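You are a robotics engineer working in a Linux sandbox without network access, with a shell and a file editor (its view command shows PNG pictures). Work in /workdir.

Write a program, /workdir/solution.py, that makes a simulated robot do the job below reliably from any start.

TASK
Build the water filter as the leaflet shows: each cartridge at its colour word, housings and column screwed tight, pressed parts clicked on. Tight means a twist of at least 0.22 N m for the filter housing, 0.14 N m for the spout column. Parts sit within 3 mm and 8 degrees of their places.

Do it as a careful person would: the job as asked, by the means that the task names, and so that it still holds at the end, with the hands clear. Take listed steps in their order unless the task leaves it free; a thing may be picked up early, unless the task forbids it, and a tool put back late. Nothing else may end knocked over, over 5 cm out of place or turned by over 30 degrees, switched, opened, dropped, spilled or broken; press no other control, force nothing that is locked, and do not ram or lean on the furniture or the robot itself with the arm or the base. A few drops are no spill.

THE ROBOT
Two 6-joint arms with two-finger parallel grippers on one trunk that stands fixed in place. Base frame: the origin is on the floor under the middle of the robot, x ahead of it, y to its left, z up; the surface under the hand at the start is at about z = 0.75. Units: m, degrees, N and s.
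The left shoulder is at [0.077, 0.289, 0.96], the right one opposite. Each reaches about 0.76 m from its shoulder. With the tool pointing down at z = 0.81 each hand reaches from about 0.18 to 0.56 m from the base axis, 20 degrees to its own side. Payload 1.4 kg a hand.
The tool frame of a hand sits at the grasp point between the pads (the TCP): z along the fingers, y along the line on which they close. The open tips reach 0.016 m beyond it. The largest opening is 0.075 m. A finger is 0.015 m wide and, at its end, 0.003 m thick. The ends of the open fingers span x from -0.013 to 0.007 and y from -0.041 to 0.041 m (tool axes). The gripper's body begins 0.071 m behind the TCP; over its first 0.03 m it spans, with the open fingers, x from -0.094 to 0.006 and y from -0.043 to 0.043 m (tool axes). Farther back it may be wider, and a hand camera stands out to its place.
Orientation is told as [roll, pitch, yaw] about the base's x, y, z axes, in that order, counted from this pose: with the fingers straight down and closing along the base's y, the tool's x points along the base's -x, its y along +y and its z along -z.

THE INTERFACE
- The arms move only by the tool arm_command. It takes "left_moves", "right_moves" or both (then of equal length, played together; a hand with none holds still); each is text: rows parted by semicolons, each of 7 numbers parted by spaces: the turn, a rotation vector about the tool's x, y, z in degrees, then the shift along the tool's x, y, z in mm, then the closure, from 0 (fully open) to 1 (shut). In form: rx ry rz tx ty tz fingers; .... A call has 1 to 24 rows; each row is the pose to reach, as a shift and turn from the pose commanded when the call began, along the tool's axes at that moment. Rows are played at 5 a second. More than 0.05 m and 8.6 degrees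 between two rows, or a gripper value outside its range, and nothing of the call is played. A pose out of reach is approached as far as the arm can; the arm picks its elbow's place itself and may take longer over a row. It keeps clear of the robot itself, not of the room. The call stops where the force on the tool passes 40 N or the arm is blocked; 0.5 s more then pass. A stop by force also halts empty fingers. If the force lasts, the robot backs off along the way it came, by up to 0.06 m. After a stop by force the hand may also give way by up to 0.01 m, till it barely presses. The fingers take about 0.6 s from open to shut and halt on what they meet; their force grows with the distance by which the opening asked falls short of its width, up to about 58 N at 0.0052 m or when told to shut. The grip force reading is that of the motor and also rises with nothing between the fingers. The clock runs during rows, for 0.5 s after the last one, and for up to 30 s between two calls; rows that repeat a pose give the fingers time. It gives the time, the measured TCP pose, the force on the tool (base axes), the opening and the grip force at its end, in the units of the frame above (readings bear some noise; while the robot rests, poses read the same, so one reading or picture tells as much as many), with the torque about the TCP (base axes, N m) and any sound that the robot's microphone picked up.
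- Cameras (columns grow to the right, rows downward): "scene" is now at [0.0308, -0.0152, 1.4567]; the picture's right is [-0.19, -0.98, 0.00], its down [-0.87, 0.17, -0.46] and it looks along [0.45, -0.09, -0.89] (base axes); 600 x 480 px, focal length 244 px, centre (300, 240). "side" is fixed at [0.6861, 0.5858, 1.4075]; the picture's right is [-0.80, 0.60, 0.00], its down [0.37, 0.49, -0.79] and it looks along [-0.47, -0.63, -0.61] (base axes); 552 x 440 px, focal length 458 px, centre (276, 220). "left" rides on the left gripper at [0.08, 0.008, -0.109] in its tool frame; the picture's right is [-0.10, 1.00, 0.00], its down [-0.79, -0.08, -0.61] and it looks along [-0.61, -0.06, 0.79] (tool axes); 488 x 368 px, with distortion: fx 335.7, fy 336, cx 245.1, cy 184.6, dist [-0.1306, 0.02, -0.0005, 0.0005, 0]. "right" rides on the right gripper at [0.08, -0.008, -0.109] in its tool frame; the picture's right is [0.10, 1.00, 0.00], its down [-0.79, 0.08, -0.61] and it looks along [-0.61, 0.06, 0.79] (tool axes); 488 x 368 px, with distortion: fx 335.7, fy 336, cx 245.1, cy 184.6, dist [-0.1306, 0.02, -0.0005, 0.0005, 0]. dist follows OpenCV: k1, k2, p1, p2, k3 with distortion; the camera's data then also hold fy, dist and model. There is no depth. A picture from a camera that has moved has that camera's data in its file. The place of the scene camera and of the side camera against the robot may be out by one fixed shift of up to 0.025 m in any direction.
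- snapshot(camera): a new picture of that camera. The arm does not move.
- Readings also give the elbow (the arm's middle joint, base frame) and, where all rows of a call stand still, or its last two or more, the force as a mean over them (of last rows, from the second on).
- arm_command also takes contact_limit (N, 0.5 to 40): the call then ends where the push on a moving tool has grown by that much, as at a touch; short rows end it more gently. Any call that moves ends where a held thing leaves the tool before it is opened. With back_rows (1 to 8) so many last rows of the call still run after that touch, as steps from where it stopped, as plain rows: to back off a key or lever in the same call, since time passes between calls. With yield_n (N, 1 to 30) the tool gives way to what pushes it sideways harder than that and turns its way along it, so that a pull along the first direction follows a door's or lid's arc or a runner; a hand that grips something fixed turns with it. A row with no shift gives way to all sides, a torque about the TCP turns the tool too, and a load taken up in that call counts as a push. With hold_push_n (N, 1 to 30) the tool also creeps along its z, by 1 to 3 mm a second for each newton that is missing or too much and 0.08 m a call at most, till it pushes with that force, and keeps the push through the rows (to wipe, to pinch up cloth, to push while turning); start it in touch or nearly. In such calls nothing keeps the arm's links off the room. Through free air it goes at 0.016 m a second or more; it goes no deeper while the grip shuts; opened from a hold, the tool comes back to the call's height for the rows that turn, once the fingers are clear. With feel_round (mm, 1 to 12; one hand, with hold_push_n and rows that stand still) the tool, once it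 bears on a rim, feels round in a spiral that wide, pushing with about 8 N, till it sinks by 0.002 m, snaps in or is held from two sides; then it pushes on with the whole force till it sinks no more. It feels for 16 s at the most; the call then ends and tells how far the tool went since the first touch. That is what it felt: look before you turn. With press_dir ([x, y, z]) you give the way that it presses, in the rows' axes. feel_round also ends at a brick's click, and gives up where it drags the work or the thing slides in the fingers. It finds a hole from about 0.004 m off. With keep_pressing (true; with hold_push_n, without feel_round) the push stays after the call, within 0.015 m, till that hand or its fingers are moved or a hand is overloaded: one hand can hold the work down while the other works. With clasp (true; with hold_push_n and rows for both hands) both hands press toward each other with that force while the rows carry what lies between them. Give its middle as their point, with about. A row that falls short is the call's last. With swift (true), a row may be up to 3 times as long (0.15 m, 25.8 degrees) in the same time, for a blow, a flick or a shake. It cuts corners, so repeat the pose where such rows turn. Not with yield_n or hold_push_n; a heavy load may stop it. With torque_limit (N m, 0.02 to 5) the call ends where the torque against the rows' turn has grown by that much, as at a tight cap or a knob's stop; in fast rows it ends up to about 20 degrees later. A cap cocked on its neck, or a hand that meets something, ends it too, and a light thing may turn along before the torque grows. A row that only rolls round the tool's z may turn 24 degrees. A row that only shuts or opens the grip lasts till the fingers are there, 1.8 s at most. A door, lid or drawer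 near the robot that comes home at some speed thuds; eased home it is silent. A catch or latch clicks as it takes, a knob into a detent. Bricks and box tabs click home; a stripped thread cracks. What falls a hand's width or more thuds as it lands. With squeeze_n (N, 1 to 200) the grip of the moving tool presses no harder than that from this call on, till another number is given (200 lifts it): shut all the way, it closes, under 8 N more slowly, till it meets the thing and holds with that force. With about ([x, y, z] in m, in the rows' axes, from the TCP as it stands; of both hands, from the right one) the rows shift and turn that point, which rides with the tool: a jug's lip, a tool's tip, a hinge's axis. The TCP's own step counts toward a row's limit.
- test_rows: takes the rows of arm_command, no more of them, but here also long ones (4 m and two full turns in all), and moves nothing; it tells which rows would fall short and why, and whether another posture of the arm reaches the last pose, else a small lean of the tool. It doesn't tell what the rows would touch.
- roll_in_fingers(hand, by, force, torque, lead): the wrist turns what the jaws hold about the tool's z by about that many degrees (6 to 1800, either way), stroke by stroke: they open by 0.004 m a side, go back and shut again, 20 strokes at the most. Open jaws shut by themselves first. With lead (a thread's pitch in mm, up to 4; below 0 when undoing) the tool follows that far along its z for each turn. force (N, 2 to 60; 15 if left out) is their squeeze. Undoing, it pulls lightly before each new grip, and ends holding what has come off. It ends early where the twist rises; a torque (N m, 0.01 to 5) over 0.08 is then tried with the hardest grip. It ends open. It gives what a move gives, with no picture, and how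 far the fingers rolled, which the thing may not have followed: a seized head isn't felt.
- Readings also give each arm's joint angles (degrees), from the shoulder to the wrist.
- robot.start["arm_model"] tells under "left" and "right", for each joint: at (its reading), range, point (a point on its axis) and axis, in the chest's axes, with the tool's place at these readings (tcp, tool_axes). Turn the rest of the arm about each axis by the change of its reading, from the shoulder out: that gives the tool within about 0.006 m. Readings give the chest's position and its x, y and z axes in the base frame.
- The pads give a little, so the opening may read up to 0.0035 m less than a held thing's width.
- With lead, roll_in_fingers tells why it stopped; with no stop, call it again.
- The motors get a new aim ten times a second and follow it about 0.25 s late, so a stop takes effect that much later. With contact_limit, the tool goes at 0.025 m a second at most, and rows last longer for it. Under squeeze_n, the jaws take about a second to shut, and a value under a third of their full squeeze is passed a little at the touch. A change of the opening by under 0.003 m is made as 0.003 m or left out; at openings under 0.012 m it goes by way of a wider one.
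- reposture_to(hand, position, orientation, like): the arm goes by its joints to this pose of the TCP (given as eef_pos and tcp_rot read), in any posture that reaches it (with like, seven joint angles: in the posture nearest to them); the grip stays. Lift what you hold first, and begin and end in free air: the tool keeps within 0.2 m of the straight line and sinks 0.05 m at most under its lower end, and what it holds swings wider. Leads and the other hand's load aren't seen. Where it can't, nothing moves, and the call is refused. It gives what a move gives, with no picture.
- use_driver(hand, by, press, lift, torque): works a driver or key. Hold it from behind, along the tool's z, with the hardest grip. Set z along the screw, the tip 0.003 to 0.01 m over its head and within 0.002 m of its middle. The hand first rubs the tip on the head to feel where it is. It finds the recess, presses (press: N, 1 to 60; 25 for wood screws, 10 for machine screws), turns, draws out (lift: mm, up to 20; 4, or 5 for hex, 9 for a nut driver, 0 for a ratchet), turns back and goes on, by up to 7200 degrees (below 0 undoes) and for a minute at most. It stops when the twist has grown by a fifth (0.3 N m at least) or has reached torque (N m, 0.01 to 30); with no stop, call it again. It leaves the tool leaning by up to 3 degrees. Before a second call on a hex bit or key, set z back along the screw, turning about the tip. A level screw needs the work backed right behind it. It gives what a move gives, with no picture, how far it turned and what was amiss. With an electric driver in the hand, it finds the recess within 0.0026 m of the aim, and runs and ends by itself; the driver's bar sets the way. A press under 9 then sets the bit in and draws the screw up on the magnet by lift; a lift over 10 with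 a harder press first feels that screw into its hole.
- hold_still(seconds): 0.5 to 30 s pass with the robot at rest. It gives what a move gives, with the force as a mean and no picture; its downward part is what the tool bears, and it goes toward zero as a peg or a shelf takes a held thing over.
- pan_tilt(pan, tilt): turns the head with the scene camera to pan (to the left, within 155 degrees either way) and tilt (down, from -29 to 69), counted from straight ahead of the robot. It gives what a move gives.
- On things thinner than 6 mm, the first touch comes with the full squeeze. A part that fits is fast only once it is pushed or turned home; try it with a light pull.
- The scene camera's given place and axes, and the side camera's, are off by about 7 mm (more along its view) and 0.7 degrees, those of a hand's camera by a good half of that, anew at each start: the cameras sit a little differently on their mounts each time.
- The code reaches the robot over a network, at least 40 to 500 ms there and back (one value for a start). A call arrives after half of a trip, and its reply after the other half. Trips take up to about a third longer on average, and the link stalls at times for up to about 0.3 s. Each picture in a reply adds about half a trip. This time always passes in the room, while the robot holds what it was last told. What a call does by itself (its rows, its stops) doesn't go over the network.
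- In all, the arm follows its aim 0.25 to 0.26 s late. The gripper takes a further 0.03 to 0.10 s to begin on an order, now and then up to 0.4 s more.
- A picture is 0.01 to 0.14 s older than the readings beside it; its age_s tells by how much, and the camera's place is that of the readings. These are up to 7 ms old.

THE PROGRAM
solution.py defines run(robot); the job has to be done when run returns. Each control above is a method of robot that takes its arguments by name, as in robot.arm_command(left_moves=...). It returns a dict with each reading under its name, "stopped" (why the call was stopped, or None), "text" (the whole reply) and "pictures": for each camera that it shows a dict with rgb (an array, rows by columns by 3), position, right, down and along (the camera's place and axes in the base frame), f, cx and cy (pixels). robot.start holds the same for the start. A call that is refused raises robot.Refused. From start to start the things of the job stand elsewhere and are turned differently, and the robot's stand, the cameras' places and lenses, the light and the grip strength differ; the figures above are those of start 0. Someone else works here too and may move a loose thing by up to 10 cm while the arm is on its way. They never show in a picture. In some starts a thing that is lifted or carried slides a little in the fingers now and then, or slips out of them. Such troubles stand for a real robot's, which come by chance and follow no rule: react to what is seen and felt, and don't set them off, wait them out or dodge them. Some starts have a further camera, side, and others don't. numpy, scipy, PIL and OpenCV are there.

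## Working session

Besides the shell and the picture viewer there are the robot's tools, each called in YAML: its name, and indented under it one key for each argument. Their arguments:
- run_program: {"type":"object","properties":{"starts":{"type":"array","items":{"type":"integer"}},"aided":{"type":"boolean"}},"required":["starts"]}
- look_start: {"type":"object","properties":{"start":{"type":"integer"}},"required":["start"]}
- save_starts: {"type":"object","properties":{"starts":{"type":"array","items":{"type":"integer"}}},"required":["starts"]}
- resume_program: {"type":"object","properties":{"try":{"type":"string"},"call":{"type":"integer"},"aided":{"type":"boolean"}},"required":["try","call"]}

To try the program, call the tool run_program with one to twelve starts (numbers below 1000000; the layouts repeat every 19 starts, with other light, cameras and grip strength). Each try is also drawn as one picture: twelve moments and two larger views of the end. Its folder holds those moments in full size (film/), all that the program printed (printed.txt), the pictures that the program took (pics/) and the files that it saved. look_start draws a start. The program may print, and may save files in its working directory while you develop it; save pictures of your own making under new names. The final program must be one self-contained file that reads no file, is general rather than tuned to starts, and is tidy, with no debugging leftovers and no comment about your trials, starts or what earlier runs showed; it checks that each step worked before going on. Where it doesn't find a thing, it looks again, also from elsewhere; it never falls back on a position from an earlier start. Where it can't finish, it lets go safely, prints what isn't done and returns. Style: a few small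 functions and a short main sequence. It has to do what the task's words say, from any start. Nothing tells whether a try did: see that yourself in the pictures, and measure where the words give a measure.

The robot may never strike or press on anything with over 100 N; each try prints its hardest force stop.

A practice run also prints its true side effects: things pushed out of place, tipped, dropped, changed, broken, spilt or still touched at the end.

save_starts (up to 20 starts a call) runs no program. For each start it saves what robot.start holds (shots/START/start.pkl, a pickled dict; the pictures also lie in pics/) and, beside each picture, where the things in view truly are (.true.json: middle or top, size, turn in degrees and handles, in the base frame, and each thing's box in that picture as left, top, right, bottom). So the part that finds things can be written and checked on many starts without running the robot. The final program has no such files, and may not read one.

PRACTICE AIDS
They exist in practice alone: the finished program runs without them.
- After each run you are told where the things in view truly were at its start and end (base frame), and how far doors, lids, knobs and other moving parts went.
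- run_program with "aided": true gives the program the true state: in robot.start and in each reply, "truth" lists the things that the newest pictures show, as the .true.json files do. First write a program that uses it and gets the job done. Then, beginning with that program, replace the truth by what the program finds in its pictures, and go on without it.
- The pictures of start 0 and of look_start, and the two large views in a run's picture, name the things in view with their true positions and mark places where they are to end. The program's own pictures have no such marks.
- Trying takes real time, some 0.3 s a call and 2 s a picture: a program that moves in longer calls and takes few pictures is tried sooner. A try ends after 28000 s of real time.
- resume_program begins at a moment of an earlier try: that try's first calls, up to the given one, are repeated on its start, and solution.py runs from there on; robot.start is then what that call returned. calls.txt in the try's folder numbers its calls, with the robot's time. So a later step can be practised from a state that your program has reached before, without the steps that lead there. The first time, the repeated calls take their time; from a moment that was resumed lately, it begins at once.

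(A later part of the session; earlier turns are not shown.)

```bash
cd /workdir; cat src/d_rig.py src/e_hand.py
```

```text
# ---------------------------------------------------------------- calibration

BRIGHTER = unit(np.ones(3))


def finger_outline():
    """The silhouette of the open fingers in the tool frame."""
    lines = []
    for side in (-1, 1):
        outer = [(7.4 - .08 * z, side * (37.5 + thick), z) for z, thick in ((10, 3), (4, 3.5), (-3, 4.2), (-10, 4.9))]
        inner = [(x, side * 37.5, z) for x, z in ((-10, 8.5), (-15, 2.5), (-21, -5.5), (-26, -13))]
        for line, out in ((outer, side), (inner, -side)):
            lines.append((np.array(line) * MM, unit(np.gradient(line, axis=0)), np.tile([0, out, 0], (4, 1))))
        tip = [(6.3, side * y, 13.7) for y in (38.8, 39, 39.2)]
        lines.append((np.array(tip) * MM, np.tile([0, 1, 0], (3, 1)), np.tile([1, 0, 1], (3, 1))))
    return join([(*line, np.tile(BRIGHTER, (len(line[0]), 1))) for line in lines])


def finger_body(width, side):
    """Corners of one finger in the tool frame, as two convex pieces: its tip and its root."""
    def ring(z, near, far, thick):
        return [(x, side * (width / MM / 2 + y), z) for x in (near, far) for y in (0, thick)]
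    knee = ring(-17, 9, -29, 6)
    return np.array(ring(14, 6.5, -6, 3) + knee) * MM, np.array(knee + ring(-52, 12, -54, 19)) * MM


class Rig:
    """Kalman filter for what the readings do not tell: for each arm the errors of its joints, of its root and of
    its camera's mount and a little play, and the place of the filter's base."""

    ARM = {'left': slice(0, 24), 'right': slice(24, 48)}
    ROOT = {'left': flat(.06, .3, .96), 'right': flat(.06, -.3, .96)}
    PLAY = np.diag(spread(.12, .45))

    def __init__(self):
        arm = np.r_[rad([1, 1.2, 1.2, 2, 2, 2]) ** 2, np.diag(spread(.6, 5)), np.diag(spread(.5, (4, 3, 5))), self.PLAY]
        self.x = np.zeros(51)
        self.P = np.diag(np.r_[arm, arm, 1, 1, 1])
        self.words = np.zeros((3, 3))

    def tool(self, side, q, x=None):
        errors = (self.x if x is None else x)[self.ARM[side]]
        return self.ROOT[side] @ twist(errors[6:12]) @ forward(q + errors[:6]) @ twist(errors[18:])

    def joints(self, side, T):
        errors = self.x[self.ARM[side]]
        return inverse(inv(self.ROOT[side] @ twist(errors[6:12])) @ T @ inv(twist(errors[18:]))) - errors[:6]

    def mount(self, hand, x=None):
        return hand.mount @ twist((self.x if x is None else x)[self.ARM[hand.side]][12:18])

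    def camera(self, hand, x=None):
        return self.tool(hand.side, hand.q, x) @ self.mount(hand, x)

    def base(self, x=None):
        x, y, yaw = (self.x if x is None else x)[48:]
        return flat(x, y, TABLE, yaw)

    def loosen_base(self, millimetres, degrees, pose=None):
        if pose is not None:
            self.x[48:] = *pose[:2, 3], np.arctan2(pose[1, 0], pose[0, 0])
        self.P[48:, 48:] += np.diag(np.diag(spread(degrees, millimetres))[[3, 4, 2]])

    def observe(self, view, sight, match, reaches, accept, guess=None):
        """Updates the state from a thing whose pose in the camera's frame is sight(state)."""
        seen = sight(self.x)
        H = np.array([untwist(inv(seen) @ sight(self.x + d * 1e-6)) / 1e-6 for d in np.eye(len(self.x))]).T
        doubt = H @ self.P @ H.T
        change, left, misses = adjust(view, view.pose @ seen, doubt, match, reaches, guess)
        if not accept(misses) or change @ inv(doubt) @ change > 50:
            return False
        gain = self.P @ H.T @ inv(doubt)
        self.x = self.x + gain @ change
        self.P = self.P - gain @ (doubt - left) @ gain.T
        return True

    def see_fingers(self, hand, view, reaches):
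        outline = finger_outline()
        done = self.observe(view, lambda x: inv(self.mount(hand, x)),
                            lambda T, reach: edge_matches(view, outline, T, reach), reaches,
                            lambda misses: (abs(misses) < 1.5).sum() >= len(outline[0]) - 1)
        view.pose = self.camera(hand)
        return done

    def see_base(self, hand, view, rims, reaches, guess=None):
        """Fits the base by its labels and by these rims. True if it was seen well."""
        play = slice(self.ARM[hand.side].stop - 6, self.ARM[hand.side].stop)
        self.x[play] = self.P[play] = self.P[:, play] = 0
        self.P[play, play] = np.diag(self.PLAY)
        labels = []

        def match(T, reach):
            labels[:] = read_labels(view, T, (reach + 1) * MM)
            found = [(LABELS[[label, label]], [pixel, pixel], np.eye(2), [3, 3]) for label, _, pixel in labels]
            if reach < 6 or not found:
                found.append(edge_matches(view, rims, T, reach))
            return tuple(np.concatenate(column) for column in zip(*found))

        def accept(misses):
            return labels and abs(misses[:2 * len(labels)]).max() < 1.5 and len(labels) + (abs(misses) < .7).sum() / 30 > 2

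        done = self.observe(view, lambda x: inv(self.camera(hand, x)) @ self.base(x), match, reaches, accept, guess)
        view.pose = self.camera(hand)
        for label, word, _ in labels:
            if done and label < 3:
                self.words[word, label] += 1
        return done


def base_rims(places):
    """The edges of the collars of these sockets and ports."""
    rims = []
    for place in places:
        height, inner, outer, count = (14, 20, 23, 36) if place[1] > 0 else (11.2, 6.9, 10.5, 18)
        centre = place + UP * height * MM
        rims += [circle(centre, inner * MM, BRIGHTER, count), circle(centre, outer * MM, -BRIGHTER, count)]
    return join(rims)


# ---------------------------------------------------------------- one arm

FRICTION = rad([.27, .8, .58, .42, .35, .35])
STIFFNESS = np.array([80, 80, 80, 10, 10, 10])
BACKLASH = rad([.07, 0, 0, 0, 0, 0])
OPEN = 75 * MM


def camera_pose(picture):
    u, _, v = np.linalg.svd(np.c_[picture['right'], picture['down'], picture['along']])
    return frame(u @ v, picture['position'])


class Hand:
    """One arm. It takes and gives true poses, and leads each joint by as much as friction holds it back."""

    def __init__(self, robot, rig, side):
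        self.robot, self.rig, self.side, self.root = robot, rig, side, Rig.ROOT[side]
        self.way, self.read, self.closure, self.trust, self.aligned = np.zeros(6), None, 0, 1, False
        self.note(robot.start)
        self.aim = self.read.copy()
        self.mount = inv(self.root @ forward(self.read)) @ camera_pose(robot.start['pictures'][side])

    def note(self, reply):
        turned = Rotation.from_euler('xyz', reply[self.side + '_tcp_rot'], degrees=True).as_matrix()
        self.note_pose(frame(turned @ DOWN, reply[self.side + '_eef_pos']))
        self.width, self.reply = reply[self.side + '_width'], reply

    def note_pose(self, T):
        read = inverse(inv(self.root) @ T)
        if self.read is not None:
            self.way = np.where(abs(read - self.read) > rad(.15), np.sign(read - self.read), self.way)
        self.read, self.q = read, read - BACKLASH * self.way

    @property
    def pose(self):
        return self.rig.tool(self.side, self.q)

    def reaches(self, T):
        q = self.rig.joints(self.side, T)
        return bool(np.all((q > LOW) & (q < HIGH)))

    def send(self, aims, **options):
        """Plays these joint aims as rows."""
        back, rows = inv(forward(self.aim)), []
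        for aim in aims:
            x = untwist(back @ forward(aim))
            rows.append(' '.join(f'{v:.3f}' for v in (*np.degrees(x[:3]), *x[3:] / MM, self.closure)))
        reply = self.robot.arm_command(**{self.side + '_moves': '; '.join(rows)}, **options)
        self.note(reply)
        self.aim = aims[-1].copy()
        if reply['stopped'] or 'hold_push_n' in options:
            self.aim, self.trust = self.read.copy(), 0
        return reply

    def follow(self, poses, free=True, **options):
        """Moves through these poses. After a free move, the joints' lag shows where the aim really is."""
        start, at, aims = self.q, self.q.copy(), []
        lead = self.aim - self.q
        for pose in poses:
            q = np.clip(self.rig.joints(self.side, pose), LOW - .02, HIGH + .02)
            going = abs(q - at) > rad(.07)
            lead[going], at[going] = (FRICTION * np.sign(q - at))[going], q[going]
            aims += in_steps(aims[-1] if aims else self.aim, q + lead)
        aims.append(aims[-1])
        for k in range(0, len(aims), 24):
            reply = self.send(aims[k:k + 24], **options)
            if reply['stopped']:
                return reply
        if free:
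            slid = (abs(self.q - start) > rad(1)) & (abs(lead) == FRICTION)
            self.aim += slid * (.5 if self.trust else 1) * (self.q + lead - self.aim)
            self.aim, self.trust = self.q + np.clip(self.aim - self.q, -1.3 * FRICTION, 1.3 * FRICTION), 1
        return reply

    def go(self, *goals, step=35 * MM, **options):
        poses = [self.pose]
        for goal in goals:
            poses += sweep(self.root, poses[-1], goal, step)
        return self.follow(poses[1:], **options)

    def strain(self, T, point, force):
        """The joint aims with which the hand, at the pose T, pushes with this force at this point."""
        q, local = self.rig.joints(self.side, T), carry(inv(T), point)
        moves = [(carry(self.rig.tool(self.side, q + d * 1e-6), local) - point) / 1e-6 for d in np.eye(6)]
        return q + np.array(moves) @ force / STIFFNESS

    def play(self, *aims, rest=1, **options):
        """Goes through these joint aims, and rests at the last."""
        rows = [self.aim]
        for aim in aims:
            rows += in_steps(rows[-1], aim)
        return self.send(rows[1:] + rows[-1:] * rest, **options)

    def jaws(self, width, **options):
        self.closure = round(float(np.clip(1 - width / OPEN, 0, 1)), 3)
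        return self.send([self.aim] * 2, **options)

    def look(self):
        """A new picture, with the gripper masked."""
        picture = self.robot.snapshot(camera=self.side)['pictures'][self.side]
        self.note_pose(camera_pose(picture) @ inv(self.mount))
        view = View(picture, self.rig.camera(self))
        if not self.aligned and self.width > OPEN - MM / 2:
            self.aligned = self.rig.see_fingers(self, view, (16, 8, 4, 2))
        for piece in finger_body(self.width, -1) + finger_body(self.width, 1):
            view.hide(piece, self.pose)
        view.hide(np.array([(x, y, z) for x in (12, -60) for y in (-75, 75) for z in (-50, -70)]) * MM, self.pose)
        return view


def in_steps(start, end):
    """Joint aims from start to end, near enough to each other for one row each."""
    x = untwist(inv(forward(start)) @ forward(end))
    count = int(max(norm(x[:3]) / rad(8), norm(x[3:]) / (46 * MM))) + 1
    return [start + (end - start) * k / count for k in range(1, count + 1)]


def sweep(root, start, end, step):
    """Poses from start to end, eased, on an arc round the arm's first joint."""
    def polar(T):
        x, y, z = T[:3, 3] - root[:3, 3]
        return np.array([np.hypot(x, y), np.arctan2(y, x), z]), turn(2, -np.arctan2(y, x)) @ T[:3, :3]

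    (a, Ra), (b, Rb) = polar(start), polar(end)
    roll = inverse(inv(root) @ end)[5] - inverse(inv(root) @ start)[5]
    lean = Rotation.from_matrix(Ra.T @ Rb @ turn(2, -roll)).as_rotvec()
    length = norm((b - a) * [1, max(a[0], b[0]), 1])
    count = int(1.25 * max(length / step, (norm(lean) + abs(roll - b[1] + a[1])) / rad(7.5))) + 1
    poses = []
    for t in np.arange(1, count + 1) / count:
        t = .5 * t + .5 * t * t * (3 - 2 * t)
        out, swing, z = a + (b - a) * t
        R = turn(2, swing) @ Ra @ Rotation.from_rotvec(lean * t).as_matrix() @ turn(2, roll * t)
        poses.append(frame(R, root[:3, 3] + [out * np.cos(swing), out * np.sin(swing), z]))
    return poses
```

```bash
cd /workdir; cat src/f_shapes.py src/hang.py src/dev.py src/explib.py
```

```text
# ---------------------------------------------------------------- the parts' shapes and how they are found

# Colour: its two chroma figures, their tolerance, and how red, green and blue change on leaving it (0: any way).
BLUE = (-.14, -.23, .13, (.9, 0, -.9))
ORANGE = (.3, .14, .11, (-1, 1, 0))
RED = (.5, 0, .2, (-1, 1, 0))
GREEN = (-.27, .19, .16, (1.3, -1.3, 0))
BLACK = (0, -.02, .12, BRIGHTER)
PALE = (0, 0, .07, (0, 0, 0))
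MIRROR = (0, 0, 9, (0, 0, 0))
CLEAR = None


class Shape:
    """Upright drums (bottom, top, radius, colour) and tubes (centre line, radius, colour), in millimetres."""

    def __init__(self, drums=(), tubes=()):
        self.drums = [(low * MM, high * MM, radius * MM, colour) for low, high, radius, colour in drums]
        self.tubes = [(np.array(line) * MM, radius * MM, colour) for line, radius, colour in tubes]
        corners = [circle(UP * z, drum[2], 0, 12)[0] for drum in self.drums for z in drum[:2]]
        corners += [line + way * radius for line, radius, _ in self.tubes for way in (*np.eye(3), *-np.eye(3))]
        self.corners = np.vstack(corners)
        self.height, self.radius = self.corners[:, 2].max(), norm(self.corners[:, :2], axis=1).max()

    def visible(self, points, eye):
        rays = points[:, None] + unit(eye - points)[:, None] * np.geomspace(MM, .12, 24)[:, None]
        away, z = norm(rays[..., :2], axis=2), rays[..., 2]
        hits = [(z > low - 1e-5) & (z < high + 1e-5) & (away < radius - MM / 10) for low, high, radius, _ in self.drums]
        return ~np.any(hits, axis=(0, 2)) if hits else np.ones(len(points), bool)

    def outline(self, eye):
        """The edges that show from the point eye."""
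        lines, tubes = [], list(self.tubes)
        for k, (low, high, radius, colour) in enumerate(self.drums):
            if colour is CLEAR:
                continue
            count = 24 if radius > 8 * MM else 12
            top = circle(UP * high, radius, colour[3], count)
            covered = k + 1 < len(self.drums) and self.drums[k + 1][2] > radius - MM
            lines.append((*top[:2], np.tile(UP, (count, 1)), top[3]) if covered else top)
            if colour is not MIRROR and (k == 0 or any(colour[3])):
                lines.append(circle(UP * low, radius, colour[3], count))
            if high - low > 7 * MM:
                count = 3 + int((high - low) / (12 * MM))
                tubes.append((np.linspace(low + 2 * MM, high - 2 * MM, count)[:, None] * UP, radius, colour))
        for line, radius, colour in tubes:
            along, toward = unit(np.gradient(line, axis=0)), eye - line
            toward -= along * (toward * along).sum(1, keepdims=True)
            for side in (-1, 1):
                out = unit(side * np.cross(along, unit(toward)) + toward * radius / (toward ** 2).sum(1, keepdims=True))
                lines.append((line + out * radius, along, out, np.ones((len(line), 3)) * colour[3]))
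        outline = join(lines)
        shown = self.visible(outline[0], eye)
        return tuple(column[shown] for column in outline)

    def skin(self, eye):
        """Points on the faces that show from the point eye, by colour."""
        facing = np.arctan2(eye[1], eye[0]) + np.array([-.6, 0, .6])
        facing = np.c_[np.cos(facing), np.sin(facing), np.zeros(3)]
        patches = [(line + unit(eye - line) * radius, colour) for line, radius, colour in self.tubes]
        for low, high, radius, colour in self.drums:
            wall = [facing * radius + UP * (low + (high - low) * t) for t in (.3, .7)] * int(high - low > 7 * MM)
            patches.append((np.vstack(wall + [circle(UP * (high + MM / 50), radius * .65, 0, 6)[0]]), colour))
        patches = [(points[self.visible(points, eye)], colour) for points, colour in patches if colour not in (CLEAR, MIRROR)]
        return [patch for patch in patches if len(patch[0])]


def arc(x, z, radius, start, end, count):
    return [(x + radius * np.cos(a), 0, z + radius * np.sin(a)) for a in rad(np.linspace(start, end, count))]


def cartridge(colour):
    return Shape([(0, 94, 19, colour), (94, 100, 19, PALE), (100, 108, 5.7, PALE)])


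SHAPES = {
    'seal': Shape(tubes=[([(x, z, 2) for x, _, z in arc(0, 0, 25.8, 0, 350, 36)], 2.15, BLACK)]),
    'white cartridge': cartridge(PALE),
    'black cartridge': cartridge(BLACK),
    'orange cartridge': cartridge(ORANGE),
    'cap': Shape([(.8, 13.7, 11.8, BLUE)]),
    'housing': Shape([(0, 10, 27, BLUE), (10, 115, 26.5, CLEAR), (115, 132.5, 17, BLUE)]),
    'strainer': Shape([(1, 19.5, 6.4, PALE)]),
    'limiter': Shape([(1, 19.7, 6.2, RED)]),
    'elbow': Shape([(0, 34, 14.5, PALE), (34, 37, 12, PALE)],
                   [([(x, 0, 30) for x in (16, 18, 20)], 6.5, PALE), ([(x, 0, 30) for x in (23, 25, 27)], 5, PALE)]),
    'column': Shape([(0, 55, 15, MIRROR), (55, 60, 9.5, PALE), (60, 73, 5.5, PALE)]),
    'knob': Shape([(.7, 16, 13, GREEN)]),
    'spout': Shape([(0, 27, 9.6, MIRROR), (27, 29.5, 7, PALE)],
                   [([(0, 0, z) for z in (36, 44, 52, 60)] + arc(21, 67.5, 21, 180, 90, 5) + [(31, 0, 88.5), (40, 0, 88.5)]
                     + arc(50, 75.5, 13, 90, 0, 4) + [(63, 0, 70), (63, 0, 65)], 4.2, MIRROR)]),
}


def likeness(view, colour):
    """How well each pixel has this colour, from 0 to 1. The dark grey fingers give the white balance."""
    if id(colour) not in view.maps:
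        grey = np.median(view.rgb[-40:, 180:310], axis=(0, 1)) + 3
        r, g, b = np.moveaxis(view.rgb * grey.mean() / grey, 2, 0)
        total = r + g + b + 12
        like = np.exp(-(((r - g) / total - colour[0]) ** 2 + ((g - b) / total - colour[1]) ** 2) ** 2 / colour[2] ** 4)
        shade = total / cv2.blur(cv2.dilate(cv2.blur(total, (7, 7)), np.ones((41, 41))), (31, 31))
        if colour is BLACK or colour is PALE:
            like = like * np.interp(shade, (.3, .55), (1, 0)) if colour is BLACK else like * np.interp(shade, (.15, .3), (0, 1))
        view.maps[id(colour)] = like.astype(np.float32)
    return view.maps[id(colour)]


def colour_score(view, shape, T, shifts=np.zeros((1, 3))):
    """For each shift of the pose T, how well the colours suit the shape."""
    good = count = 0
    for points, colour in shape.skin(carry(inv(T), view.pose[:3, 3])):
        pixels = view.project(carry(T, points) + shifts[:, None])
        seen = view.shows(pixels)
        good, count = good + (sample(likeness(view, colour), pixels) * seen).sum(1), count + seen.sum(1)
    return (good + .25) / (count + .5)


def fit(view, shape, T, doubt, reaches=(8, 4, 2)):
    """Fits a shape to a picture from near the pose T. Gives the pose, how well it suits and how much is in sight."""
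    def outline(T):
        return shape.outline(carry(inv(T), view.pose[:3, 3]))

    T = T @ twist(adjust(view, T, doubt, lambda T, reach: edge_matches(view, outline(T), T, reach), reaches)[0])
    lines = outline(T)
    pixels, normals, contrast = view.edges(lines, T, 3)
    seen = np.isfinite(contrast)
    misses = ((view.project(lines[0], T) - pixels) * normals).sum(1)
    edges = np.minimum(contrast / .12, 1) * np.exp(-(misses / (.8 + .25 / norm(view.pose[:3, 3] - T[:3, 3]) * .4)) ** 2)
    return T, edges[seen].sum() / (seen.sum() + 3) * colour_score(view, shape, T)[0], seen.mean()

COLLAR=Shape([(0,14,23,CLEAR)])
def hanging(view,seat):
    poses=[np.eye(4)]+[flat(0,0,0,a)@frame(turn(1,-rad(16.5)),np.array([-1,0,7.5])*MM)  for a in rad(np.arange(0,360,15))]
    ring=circle(UP*2.5*MM,26*MM,0,48)[0];out=[]
    for T in poses:
        p=carry(T,ring);px=view.project(p,seat);ok=COLLAR.visible(p,carry(inv(seat),view.pose[:3,3]))&view.shows(px);out.append(sample(view.grey,px)[ok].mean())
    out=np.array(out);k=out.argmin();return (None if k==0 else rad(15*(k-1))),out[0],out[1:].min()

import pickle,time,traceback
np.set_printoptions(precision=2,suppress=True,linewidth=200)
LOG=[];TRUTH={};_out=open('dev.txt','w')
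def say(*a): print(*a,file=_out,flush=True)
def save(): pickle.dump(LOG,open('log.pkl','wb'))
def extra(r):
    return {k:v for k,v in r.items() if not(k.startswith(('left_','right_','chest','head')) or k in('text','time_s','truth','pictures','stopped') or 'allow a turn' in k)}
def truth(r,name): return [t for t in r.get('truth',[]) if name in t['name']]
class Spy:
    def __init__(s,robot): s.r=robot;s.start=robot.start;s.Refused=robot.Refused;s.n=0;s.last=robot.start;s.truth=robot.start.get('truth',[])
    def __getattr__(s,name):
        def call(**k):
            r=getattr(s.r,name)(**k);s.n+=1;s.truth=r.get('truth',s.truth)
            if name=='snapshot': s.pic=r['pictures'][k['camera']]
            else:
                s.last=r;o={a:b for a,b in k.items() if not a.endswith('_moves')}
                LOG.append(('call',s.n,name,k,{a:b for a,b in r.items() if a!='pictures'}))
                if r.get('stopped') or extra(r) or o: say('   #%d %.0fs'%(s.n,r['time_s']),name,o,r.get('stopped') or '',extra(r) or '')
            return r
        return call
_look=Hand.look
def look(h):
    v=_look(h);v.n=h.robot.n
    LOG.append(('snap',h.robot.n,h.side,dict(pic=h.robot.pic,q=h.q.copy(),mount=h.mount,x=h.rig.x.copy(),P=h.rig.P.copy(),width=h.width,truth=h.robot.truth)));return v
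Hand.look=look
def snapx(rig):
    [l for l in LOG if l[0]=='snap'][-1][3]['x2']=rig.x.copy()
def calibrate(rig,H,first):
    sg=1 if H.side=='left' else -1;rims=base_rims(SOCKETS+[INLET,OUTLET])
    H.go(tool([.3,sg*.13-.05,.97],5,-sg*30));v=H.look();sc,B=seek_base(v)
    if first: rig.loosen_base(30,10,B)
    say(H.side,H.aligned,sc,rig.see_base(H,v,rims,(12,5,3,2),B),rig.x[48:]);c=rig.base()[:3,3];az=np.degrees(np.arctan2(*(c-H.root[:3,3])[[1,0]]))
    for pit,dy,z,back in((10,-50,.92,.06),(25,0,.92,.07),(0,60,.92,.02),(40,-30,.9,.06),(15,30,.88,.02)):
        yaw=az+dy*-sg;T=tool(c*[1,1,0]+[-back*np.cos(rad(yaw)),-back*np.sin(rad(yaw)),z],pit,yaw)
        if not H.reaches(T): say('unreach');continue
        H.go(T);pre=inv(H.pose)@rig.base();v=H.look();ok=rig.see_base(H,v,rims,(10,4,2));snapx(rig);e=untwist(pre@inv(inv(H.pose)@rig.base()));say(ok,np.degrees(e[:3]),e[3:]*1000,(H.pose[:3,3]-T[:3,3])*1000)
    H.go(frame(p=[0,0,.1])@H.pose)
def home(H):
    sg=1 if H.side=='left' else -1;H.go(tool([.28,sg*.36,1.0],10,0))

RIMS=base_rims(SOCKETS+[INLET,OUTLET])
def up(T,z): return frame(p=[0,0,z])@T
def over(T,z): return up(T,max(0,z-T[2,3]))
def azim(H,p): return np.degrees(np.arctan2(*(np.array(p[:2])-H.root[:2,3])[::-1]))
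def deg(T): x=untwist(T);return np.r_[np.degrees(x[:3]),x[3:]*1000].round(1)
def lean(T): return np.degrees(T[:2,2]).round(1)
def pick(H,name,p,g,pitch,yaw,squeeze,safe=.96,opening=None,doubt=spread((1,1,8),(6,6,1.5)),pyaw=np.pi):
    sh=SHAPES[name];T=flat(*p,pyaw);gp=lambda T:tool(carry(T,[0,0,g]),pitch,yaw)@frame(p=[0,0,-.01])
    H.closure=0;hover=up(gp(T),sh.height-g+.03)
    H.go(over(H.pose,safe),over(hover,safe),hover);v=H.look();T1,q,s=fit(v,sh,T,doubt,(14,8,4,2));say(name,'seen',q,s,(T1[:3,3]-p)*1000,lean(T1))
    if q<.25: raise RuntimeError('not seen')
    T=flat(*T1[:3,3],np.arctan2(T1[1,0],T1[0,0]))
    if opening: H.jaws(opening)
    H.go(up(gp(T),.015),step=.02);H.go(gp(T),step=.008);say(' at grasp',(H.pose[:3,3]-gp(T)[:3,3])*1000)
    r=H.jaws(0,squeeze_n=squeeze);r=H.send([H.aim]*5);say(' width',H.width,r[H.side+'_gripper_force'])
    H.held=inv(H.pose)@T;H.held[1,3]=0;H.shape=sh
    H.go(up(H.pose,.04),step=.015);inhand(H)
def inhand(H):
    v=H.look();T,q,s=fit(v,H.shape,H.pose@H.held,spread((3,3,5),(3,3,2)));new=inv(H.pose)@T;say(' in hand q %.2f seen %.2f'%(q,s),deg(new@inv(H.held)),'lean',lean(T),'width',H.width)
    LOG[-1][3]['fit']=(H.shape,T)
    if q>.2:H.held=new
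    v.hide(H.shape.corners,T);return v
def aimat(H,place,z,pitch,yaw):
    R=tool([0,0,0],pitch,yaw)[:3,:3];a=(R@H.held[:3,2]);ax=np.cross(a,UP);R=Rotation.from_rotvec(ax).as_matrix()@R
    return frame(R,carry(H.rig.base(),place)+UP*z-R@H.held[:3,3])
def off(H,place): return (carry(inv(H.rig.base())@H.pose@H.held,[0,0,0])-place)*1000
def bring(H,place,z,pitch,yaw,safe=.96,rims=RIMS,tol=1,dxy=(0,0,0)):
    T=aimat(H,place,z+.012,pitch,yaw);H.go(over(H.pose,safe),over(T,safe),T)
    H.rig.loosen_base(1,.4);b0=H.rig.base();v=inhand(H);ok=H.rig.see_base(H,v,rims,(8,4,2));snapx(H.rig);say(' base',ok,deg(inv(b0)@H.rig.base()),'off',off(H,place))
    place=place+np.array(dxy)*MM;T=aimat(H,place,z,pitch,yaw)
    for k in range(6):
        H.go(T,step=.006);e=off(H,place);say('  off',e,lean(H.pose@H.held))
        if norm(e[:2])<tol:break
        if k<5:H.go(up(T,.008))
def state(H,place,tag):
    r=H.reply;say(' ',tag,off(H,place),'lean',lean(H.pose@H.held),'F',r[H.side+'_ft_force'],r[H.side+'_ft_torque'],'w',H.width,'stop',r['stopped'])
def press(H,n,rows=10,**k):
    d=H.pose[:3,:3].T@-UP
    return H.send([H.aim]*rows,hold_push_n=n,press_dir=[round(float(x),4) for x in d],**k)
def leave(H,opening,dz=.05):
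    H.jaws(opening);H.send([H.aim]*2);T=up(H.pose,dz);H.go(T,step=.015);say('  left',(H.pose[:3,3]-T[:3,3])*1000)
def tr(H,*names):
    H.look()
    for n in names: say('  truth',[(t['name'],t['centre'],t['yaw'],t['tilt'],t['foot_top_z']) for t in truth({'truth':H.robot.truth},n)])
def mark(L,R): LOG.append(('mark',L.robot.n,L.rig.x.copy(),L.rig.P.copy(),[dict((k,v) for k,v in vars(H).items() if k in('way','read','q','closure','trust','aligned','aim','mount','held')) for H in(L,R)]));say('MARK',L.robot.n)
def resume(robot,blob):
    robot=Spy(robot);n,x,P,hs=pickle.loads(zlib.decompress(base64.b85decode(blob)));robot.n=n;rig=Rig();rig.x,rig.P=x,P;out=[]
    for side,d in zip(('left','right'),hs):
        H=Hand.__new__(Hand);H.robot,H.rig,H.side,H.root=robot,rig,side,Rig.ROOT[side];vars(H).update(d)
        if side+'_width' in robot.start: H.note(robot.start)
        else: H.width=OPEN*(1-H.closure)
        out.append(H)
    return robot,rig,*out
def run(robot):
    try: main(robot)
    except Exception: say(traceback.format_exc());print('EXC')
    for l in LOG:
        if l[0]=='snap' and 'fit' in l[3]: l[3]['fit']=([k for k,v in SHAPES.items() if v is l[3]['fit'][0]][0],l[3]['fit'][1])
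    save()
def push(H,T,place,n,rest=4):
    p=carry(H.pose@H.held,[0,0,0]);T=T.copy();T[2,3]+=p[2]-carry(T@H.held,[0,0,0])[2]
    return H.play(H.strain(T,carry(T@H.held,[0,0,0]),-UP*n)+FRICTION*np.sign(H.rig.joints(H.side,up(T,-.01))-H.rig.joints(H.side,T))*(n>0),rest=rest)
def pecks(H,S,entry,depth,pit,yaw,offs):
    for o in offs:
        d=inv(H.rig.base())[:3,:3]@turn(2,rad(yaw))@np.array([o[0],o[1],0])*MM
        H.go(aimat(H,S+d,entry+.012,pit,yaw));H.go(aimat(H,S+d,entry+.003,pit,yaw),step=.004);e=off(H,S)
        H.go(aimat(H,S+d,entry-depth,pit,yaw),step=.002,free=False);state(H,S,f'peck {o} {e}')
        if o is not offs[-1]: H.go(up(H.pose,.01),free=False)
def hover(H,S,z,pit,yaw,safe,rims):
    T=aimat(H,S,z+.012,pit,yaw);H.go(over(H.pose,safe),over(T,safe),T);H.rig.loosen_base(1,.4);b0=H.rig.base();v=inhand(H);ok=H.rig.see_base(H,v,rims,(8,4,2));snapx(H.rig);say(' base',ok,deg(inv(b0)@H.rig.base()),'off',off(H,S))
def peer(H,p,d,pit,yaw): 
    T=tool(p,pit,yaw)@frame(p=[0,0,-d]);H.go(over(H.pose,T[2,3]),T);return H.look()
def pick2(H,name,p,g,pitch,yaw,squeeze,safe=.96,opening=None,doubt=spread((1,1,8),(6,6,1.5)),pyaw=np.pi):
    sh=SHAPES[name];T=flat(*p,pyaw);gp=lambda T:tool(carry(T,[0,0,g]),pitch,yaw)@frame(p=[0,0,-.01 if g<.04 else -.004])
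    H.closure=0;hover=gp(T)@frame(p=[0,0,-.065])
    H.go(over(H.pose,safe),over(hover,safe),hover);v=H.look();T1,q,s=fit(v,sh,T,doubt,(14,8,4,2));say(name,'seen',q,s,(T1[:3,3]-p)*1000,lean(T1),np.degrees(np.arctan2(T1[1,0],T1[0,0])));LOG[-1][3]['fit']=(sh,T1)
    if q<.2: raise RuntimeError('not seen')
    T=flat(*T1[:3,3],np.arctan2(T1[1,0],T1[0,0]))
    if opening: H.jaws(opening)
    H.go(gp(T)@frame(p=[0,0,-.02]),step=.02);H.go(gp(T),step=.008);say(' at grasp',(H.pose[:3,3]-gp(T)[:3,3])*1000)
    r=H.jaws(0,squeeze_n=squeeze);r=H.send([H.aim]*5);say(' width',H.width,r[H.side+'_gripper_force'])
    H.held=inv(H.pose)@T;H.held[1,3]=0;H.shape=sh
    H.go(up(H.pose,.04),step=.015);inhand(H)
```

```bash
cd /workdir; cat off.py vis.py calls.py blob.py lay.py; for f in 4 6 8 10; do echo ---; cat src/exp$f.py; done; ls runs; ls start0 start0/pics
```

```text
import glob,pickle,time,sys
for f in sorted(glob.glob('/workdir/src/[a-z]_*.py')): exec(compile(open(f).read(),f,'exec'))
from vis import show,tile
np.set_printoptions(precision=2,suppress=True,linewidth=200)
class H_: pass
def load(run): return pickle.load(open(f'/workdir/runs/{run}/log.pkl','rb'))
def mkview(l,x=None):
    d=l[3];rig=Rig();rig.x=(d.get('x2',d['x']) if x is None else x).copy();rig.P=d['P'].copy();h=H_();h.side=l[2];h.q=d['q'];h.mount=d['mount'];h.width=d['width']
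    v=View(d['pic'],rig.camera(h));v.rig=rig;v.hand=h;v.tool=rig.tool(h.side,h.q);v.raw=d['pic']['rgb'];v.truth=d['truth'];v.n=l[1];v.side=l[2]
    for piece in finger_body(h.width,-1)+finger_body(h.width,1): v.hide(piece,v.tool)
    v.hide(np.array([(x,y,z) for x in(12,-60) for y in(-75,75) for z in(-50,-70)])*MM,v.tool)
    return v
def views(run): return [mkview(l) for l in load(run) if l[0]=='snap']
def label(im,t): 
    im=np.ascontiguousarray(im);cv2.putText(im,str(t),(4,18),0,.6,(255,255,0),2);return im
def mosaic(V,cols=4,s=1,out='v/a.png',pts=lambda v:()):
    tile([label(show(v.raw,None,s,gain=200/np.percentile(v.raw,97),pts=pts(v))[::-1,::-1],f'{k} #{v.n}') for k,v in V],out,cols)
def fitted(run,sel=None,cols=4,s=1,out='v/a.png'):
    S=[l for l in load(run) if l[0]=='snap'];V=[]
    for k,l in enumerate(S):
        if sel is None or k in sel: v=mkview(l);v.fit=l[3].get('fit');V.append((k,v))
    def pts(v):
        if not v.fit: return ()
        sh,T=SHAPES[v.fit[0]],v.fit[1];return [(v.project(sh.outline(carry(inv(T),v.pose[:3,3]))[0],T),(255,0,255))]
    mosaic(V,cols,s,out,pts);return len(S)
import numpy as np, cv2, pickle
from scipy.spatial.transform import Rotation as Ro
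np.set_printoptions(precision=4,suppress=True,linewidth=200)
R0=np.diag([-1.,1,-1])
def rpy2R(r): return Ro.from_euler('xyz',r,degrees=True).as_matrix()@R0
def T_(R,p):
    T=np.eye(4);T[:3,:3]=R;T[:3,3]=p;return T
def ortho(M):
    u,_,v=np.linalg.svd(M);return u@v
def camT(pic): return T_(ortho(np.array([pic['right'],pic['down'],pic['along']]).T),pic['position'])
def toolT(r,h): return T_(rpy2R(r[h+'_tcp_rot']),r[h+'_eef_pos'])
def expT(x): return T_(Ro.from_rotvec(x[:3]).as_matrix(),x[3:6])
def logT(T): return np.r_[Ro.from_matrix(T[:3,:3]).as_rotvec(),T[:3,3]]
def proj(pic,T,P):
    c=(np.asarray(P)-T[:3,3])@T[:3,:3]; x=c[...,0]/c[...,2]; y=c[...,1]/c[...,2]
    k1,k2,p1,p2,k3=pic.get('dist',np.zeros(5)); r2=x*x+y*y; s=1+k1*r2+k2*r2*r2
    return np.stack([pic['f']*(x*s+2*p1*x*y+p2*(r2+2*x*x))+pic['cx'],pic.get('fy',pic['f'])*(y*s+p1*(r2+2*y*y)+2*p2*x*y)+pic['cy']],-1)
def rays(pic,T,uv):
    K=np.array([[pic['f'],0,pic['cx']],[0,pic.get('fy',pic['f']),pic['cy']],[0,0,1]])
    n=cv2.undistortPoints(np.asarray(uv,float).reshape(-1,1,2),K,np.array(pic.get('dist',np.zeros(5)),float)).reshape(-1,2)
    return np.c_[n,np.ones(len(n))]@T[:3,:3].T
def onplane(pic,T,uv,z):
    d=rays(pic,T,uv); return T[:3,3]+d*((z-T[2,3])/d[:,2:3])
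def snaps(path):
    return [(l[1],l[2],l[3],l[4]['pictures'][l[1]]) for l in pickle.load(open(path,'rb')) if l[0]=='snap']
def show(rgb,out,s=3,box=None,grid=None,gain=1.5,pts=()):
    im=np.clip(rgb*float(gain),0,255).astype(np.uint8); x0,y0,x1,y1=box or (0,0,im.shape[1],im.shape[0])
    im=cv2.resize(im[y0:y1,x0:x1],None,fx=s,fy=s,interpolation=cv2.INTER_CUBIC)
    for P,col in pts:
        for u,v in np.reshape(P,(-1,2)):
            if np.isfinite(u+v) and abs(u)+abs(v)<1e4: cv2.circle(im,(int(((u-x0+.5)*s-.5)*16),int(((v-y0+.5)*s-.5)*16)),14,col,-1,cv2.LINE_AA,4)
    if grid:
        for x in range(-(-x0//grid)*grid,x1,grid): cv2.putText(im,str(x),(int((x-x0+.5)*s),12),0,.4,(255,255,0)); cv2.line(im,(int((x-x0+.5)*s),0),(int((x-x0+.5)*s),20),(255,255,0))
        for y in range(-(-y0//grid)*grid,y1,grid): cv2.putText(im,str(y),(0,int((y-y0+.5)*s)),0,.4,(255,255,0)); cv2.line(im,(0,int((y-y0+.5)*s)),(20,int((y-y0+.5)*s)),(255,255,0))
    if out: cv2.imwrite(out,im[...,::-1])
    return im
def tile(ims,out,cols,rot=False):
    h=max(i.shape[0] for i in ims);w=max(i.shape[1] for i in ims)
    W=np.zeros((h*(-(-len(ims)//cols)),w*cols,3),np.uint8)
    for k,i in enumerate(ims):
        if rot: i=i[::-1,::-1]
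        W[k//cols*h:k//cols*h+i.shape[0],k%cols*w:k%cols*w+i.shape[1]]=i
    cv2.imwrite(out,W[...,::-1])
import pickle,sys
L=pickle.load(open(f'/workdir/runs/{sys.argv[1]}/log.pkl','rb'));want=set()
for a in sys.argv[2:]:
    a=a.split('-');want|=set(range(int(a[0]),int(a[-1])+1))
for l in L:
    if l[0]=='call' and l[1] in want:
        k,r=l[3],l[4];side='left' if 'left_moves' in k or k.get('hand')=='left' else 'right';rows=k.get(side+'_moves','').split(';')
        print(l[1],r['time_s'],side[0],len(rows),' '.join('%.1f'%float(x) for x in rows[-1].split()),{a:b for a,b in k.items() if 'moves' not in a and a!='press_dir'} or '',r[side+'_eef_pos'],r[side+'_tcp_rot'],r[side+'_ft_force'],r[side+'_width'],r[side+'_gripper_force'],(r['stopped'] or '')[:60])
import pickle,sys,zlib,base64
L=pickle.load(open(f'/workdir/runs/{sys.argv[1]}/log.pkl','rb'));m=[l for l in L if l[0]=='mark' and l[1]==int(sys.argv[2])][0]
open('/workdir/src/blob.py','w').write('BLOB=%r\n'%base64.b85encode(zlib.compress(pickle.dumps(m[1:]))))
import json,glob,pickle,numpy as np
for s in range(19):
    T={}
    for f in glob.glob(f'shots/{s}/pics/*.true.json'):
        for t in json.load(open(f))['things']:
            T[(t['name'],tuple(t['centre']))]=t
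    st=pickle.load(open(f'shots/{s}/start.pkl','rb'))
    print('S',s,'side' in st['pictures'],st.get('head pan, tilt'),st['left_eef_pos'],st['left_tcp_rot'],st['right_eef_pos'],st['right_tcp_rot'],st['chest position'],st['pictures']['left']['f'],st['pictures']['left']['rgb'].shape)
    print('    '+' '.join(f"{k[0].split()[0][:4]}{k[0].split()[-1][:3]}({int(k[1][0]*1000)},{int(k[1][1]*1000)}"+(f",y{int(T[k]['yaw'])}" if k[0] in('filter base','inlet elbow') else '')+(f",z{int(k[1][2]*1000)}" if k[0] in('filter base',) else '')+(f",t{T[k]['tilt']}" if T[k]['tilt'] else '')+")" for k in sorted(T)))
---
def lowtip(R): return -(R@np.array([[.007,0,.016],[-.006,0,.016]]).T)[2].min()
def seal_fit(H,wide=1):
    v=H.look();T,q,s=fit(v,H.shape,H.pose@H.held,spread((6*wide,6*wide,1),(3*wide,3*wide,2*wide)),(16,8,4,2));new=inv(H.pose)@T;say(' in hand q %.2f seen %.2f'%(q,s),deg(new@inv(H.held)),'lean',lean(T),'width',H.width,'rel',new[:3,3]*1000)
    LOG[-1][3]['fit']=(H.shape,T)
    if q>.2:H.held=new
    v.hide(H.shape.corners,T);return v
def place_seal(H,S,pit,tilt,side_err=0):
    c=carry(H.rig.base(),S);yaw=azim(H,c);T=aimat(H,S,.04,pit,yaw);H.go(over(H.pose,.9),over(T,.9),T)
    H.rig.loosen_base(1,.4);v=seal_fit(H);say('base',H.rig.see_base(H,v,base_rims([s for s in SOCKETS+[INLET,OUTLET] if s is not S]),(8,4,2)));snapx(H.rig)
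    c=carry(H.rig.base(),S);T=aimat(H,S,0,pit,yaw);far=unit((c-T[:3,3])*[1,1,0]);ax=np.cross(UP,far)
    T=frame(p=c)@twist([*ax*rad(tilt),0,0,0])@frame(p=-c)@T
    T[2,3]=c[2]+.014+lowtip(T[:3,:3])+.001;T[:3,3]+=ax*side_err*MM
    for e,h in((4,14),(4,5),(-2.5,0)):
        H.go(frame(p=far*e*MM+UP*h*MM)@T,step=.004,free=h>5);state(H,S,(e,h))
    seal_fit(H);H.jaws(.016);H.send([H.aim]*2);H.look();H.go(up(H.pose,.04),step=.01);tr(H,'seal')
def pick_seal(H,p,pit,yaw,sg):
    def gp(S):
        R=tool([0,0,0],pit,yaw)[:3,:3];w=carry(S,np.array([0,0,.002]))+sg*.0258*unit(R[:,1]-S[:3,2]*(R[:,1]@S[:3,2]))
        T=frame(R,w-R@[-.002,0,.013]);T[2,3]=w[2]-.0035+lowtip(R);return T
    S=flat(*p);T=gp(S);H.closure=.7;H.go(over(H.pose,.9),over(T,.9),up(T,.04));v=H.look();S,q,s=fit(v,SHAPES['seal'],S,spread((5,5,1),(6,6,2)),(14,8,4,2));LOG[-1][3]['fit']=(SHAPES['seal'],S);say('seal',S[:3,3]*1000,lean(S),q)
    T=gp(S);H.go(up(T,.012));H.go(T,step=.005,free=False);say('at',(H.pose[:3,3]-T[:3,3])*1000);H.jaws(0,squeeze_n=8);H.send([H.aim]*4);say('w',H.width)
    H.held=inv(H.pose)@S;H.held[1,3]=-sg*.0258;H.go(up(H.pose,.05),step=.015);say('w',H.width)
def main(robot):
    robot,rig,L,R=resume(robot,BLOB);R.shape=SHAPES['seal'];R.width=.005
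    R.held=frame(tool([0,0,0],25,0)[:3,:3].T,[-.002,-.0258,.009])
    place_seal(R,SOCKETS[1],25,12);mark(L,R)
    pick_seal(R,(.505,-.244,.761),20,8,1);place_seal(R,SOCKETS[0],20,12,2);mark(L,R)
    pick_seal(R,(.505,-.424,.761),20,-20,1);place_seal(R,SOCKETS[2],20,3);mark(L,R)
---
def main(robot):
    robot,rig,L,R=resume(robot,BLOB);H=R
    for k,mode in((2,'B'),(1,'A'),(0,'B')):
        c=carry(rig.base(),SOCKETS[k]);H.closure=.72;H.go(tool(c+[0,0,.065],20,azim(H,c)))
        v=H.look();rig.loosen_base(1,.4);say(rig.see_base(H,v,base_rims([INLET,OUTLET]),(8,4,2)));seat=rig.base()@frame(p=SOCKETS[k]);a,s0,s1=hanging(v,seat);say('hang',a and np.degrees(a),s0,s1)
        d=-seat[:3,:3]@[np.cos(a),np.sin(a),0];yaw=np.degrees(np.arctan2(d[1],d[0]))+90;yaw=azim(H,c)+(yaw-azim(H,c)+90)%180-90
        def at(r,z,pit):
            Rm=tool([0,0,0],pit,yaw)[:3,:3];return frame(Rm,seat[:3,3]+d*r*MM+UP*z*MM-Rm@[.002,0,.016])
        pit=[p for p in range(0,60,5) if H.reaches(at(25,30,p))][0];say('yaw',yaw,'pit',pit)
        def go(r,z):
            H.go(at(r,z,pit),step=.003,free=z>20);tip=carry(H.pose,[.002,0,.016])-seat[:3,3];say('  ',r,z,tip@d*1000,tip[2]*1000,H.reply['right_ft_force'],H.width)
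        if mode=='B':
            H.go(at(22.5,30,pit));go(22.5,0);H.jaws(0,squeeze_n=3);H.send([H.aim]*4);H.look();go(22.5,9);H.look();go(22.5,-1);H.look();H.jaws(.021)
        else:
            H.closure=0;H.go(at(-4,30,pit));go(-4,0);go(-15,0);H.look();go(-15,9);H.look();go(-15,-1);H.look();go(-4,1)
        H.go(up(H.pose,.045),step=.01);tr(H,'seal');mark(L,R)
---
def main(robot):
    robot,rig,L,R=resume(robot,BLOB);H=L;P=base_rims([INLET,OUTLET]);S=SOCKETS[1];c=carry(rig.base(),S);yaw=azim(H,c)
    H.closure=0;v=peer(H,c-[.04,0,0],.2,10,yaw);sc,B=seek_base(v);rig.loosen_base(30,10,B);say(sc,rig.see_base(H,v,P,(12,5,3,2),B),rig.x[48:]*1000)
    v=peer(H,c-[.04,0,0],.17,25,yaw+15);say(rig.see_base(H,v,P,(8,4,2)),rig.x[48:]*1000);c=carry(rig.base(),S);yaw=azim(H,c);pit=20
    p=(.305,.165,.754);pick2(H,'cap',p,.009,pit,azim(H,p),40,opening=.045)
    T=aimat(H,S,.122,pit,yaw);H.go(over(H.pose,.95),over(T,.95),T);v=inhand(H);C,q,s=fit(v,SHAPES['black cartridge'],rig.base()@frame(p=S),spread(.3,(2,2,.7)));LOG[-1][3]['fit']=(SHAPES['black cartridge'],C)
    S2=carry(inv(rig.base())@C,[0,0,.104])-[0,0,.104];say('cart',q,s,(S2-S)*1000);S2[2]=S[2]
    pecks(H,S2,.108,.008,pit,yaw,[(0,2.5),(-2.5,0),(0,1.5),(0,0)]);T=aimat(H,S2,0,pit,yaw)
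    for n in(3,6,10,15,20,0): push(H,T,S2,n);state(H,S2,f'push {n}')
    inhand(H);H.play(H.q);leave(H,.045,.04);tr(H,'carbon','cap');mark(L,R)
    p=(.5,.165,.754);pit=40;pick2(H,'housing',p,.08,pit,azim(H,p),40,safe=.99);hover(H,S,.116,pit,yaw,1.0,P);mark(L,R)
    for z in(.1,.06,.03): H.go(aimat(H,S,z,pit,yaw),step=.012);state(H,S,z)
    v=inhand(H);say(rig.see_base(H,v,P,(8,4,2)),off(H,S));mark(L,R)
    pecks(H,S,.014,.009,pit,yaw,[(0,2.5),(0,1.5),(0,0)]);T=aimat(H,S,0,pit,yaw)
    for n in(3,8,0): push(H,T,S,n);state(H,S,f'push {n}')
    inhand(H);H.play(H.q);H.jaws(.075);H.go(H.pose@frame(p=[0,0,-.07]),step=.015);tr(H,'filter housing','base');home(L);mark(L,R)
---
def rowsto(H,Ts):
    back=inv(forward(H.aim));rows=[]
    for T in Ts:
        x=untwist(back@inv(H.root)@T);rows.append(' '.join(f'{v:.3f}' for v in (*np.degrees(x[:3]), *x[3:] / MM, H.closure)))
    return '; '.join(rows)
def main(robot):
    robot=Spy(robot);rig=Rig();L=Hand(robot,rig,'left');R=Hand(robot,rig,'right')
    L.go(tool([.33,.25,.97],0,0));L.closure=.4
    for pit,yaw in((0,0),(-15,0),(-25,0),(-30,0),(0,-90),(25,-90),(25,-110),(45,-110),(-15,-45),(15,0)):
        xs=np.arange(.34,.135,-.01);r=robot.r.test_rows(left_moves=rowsto(L,[tool([.34,.2,.85],pit,yaw)]+[tool([x,.2,.77],pit,yaw) for x in xs]));say(pit,yaw,[x for x in r['text'].split('\n') if not x.startswith(('left_','right_','chest','time_s','head'))])
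    R.go(tool([.3,-.1,.93],40,60))
    for k,(pit,yaw,c) in enumerate(((0,0,0),(0,-90,.5),(0,-45,1),(0,60,.5))):
        L.closure=c;L.go(tool([.38,.13,.92],pit,yaw)) if k else L.go(tool([.38,.13,.95],0,0),tool([.38,.13,.92],0,0)) ;R.look();LOG.append(('other',L.pose,L.width))
        for cam in('side','scene'): LOG.append(('cam',cam,robot.r.snapshot(camera=cam)['pictures'][cam],L.pose,L.width))
002_start5
003_start0
004_start0
005_start0
005_start15
005_start4
006_start4
007_start4
008_start4
009_start4
010_start4
011_start4
012_start4
013_start4
014_start4
015_start11
start0:
pics

start0/pics:
000_left.json
000_left.png
000_right.json
000_right.png
000_scene.json
000_scene.png
000_side.json
000_side.png
```

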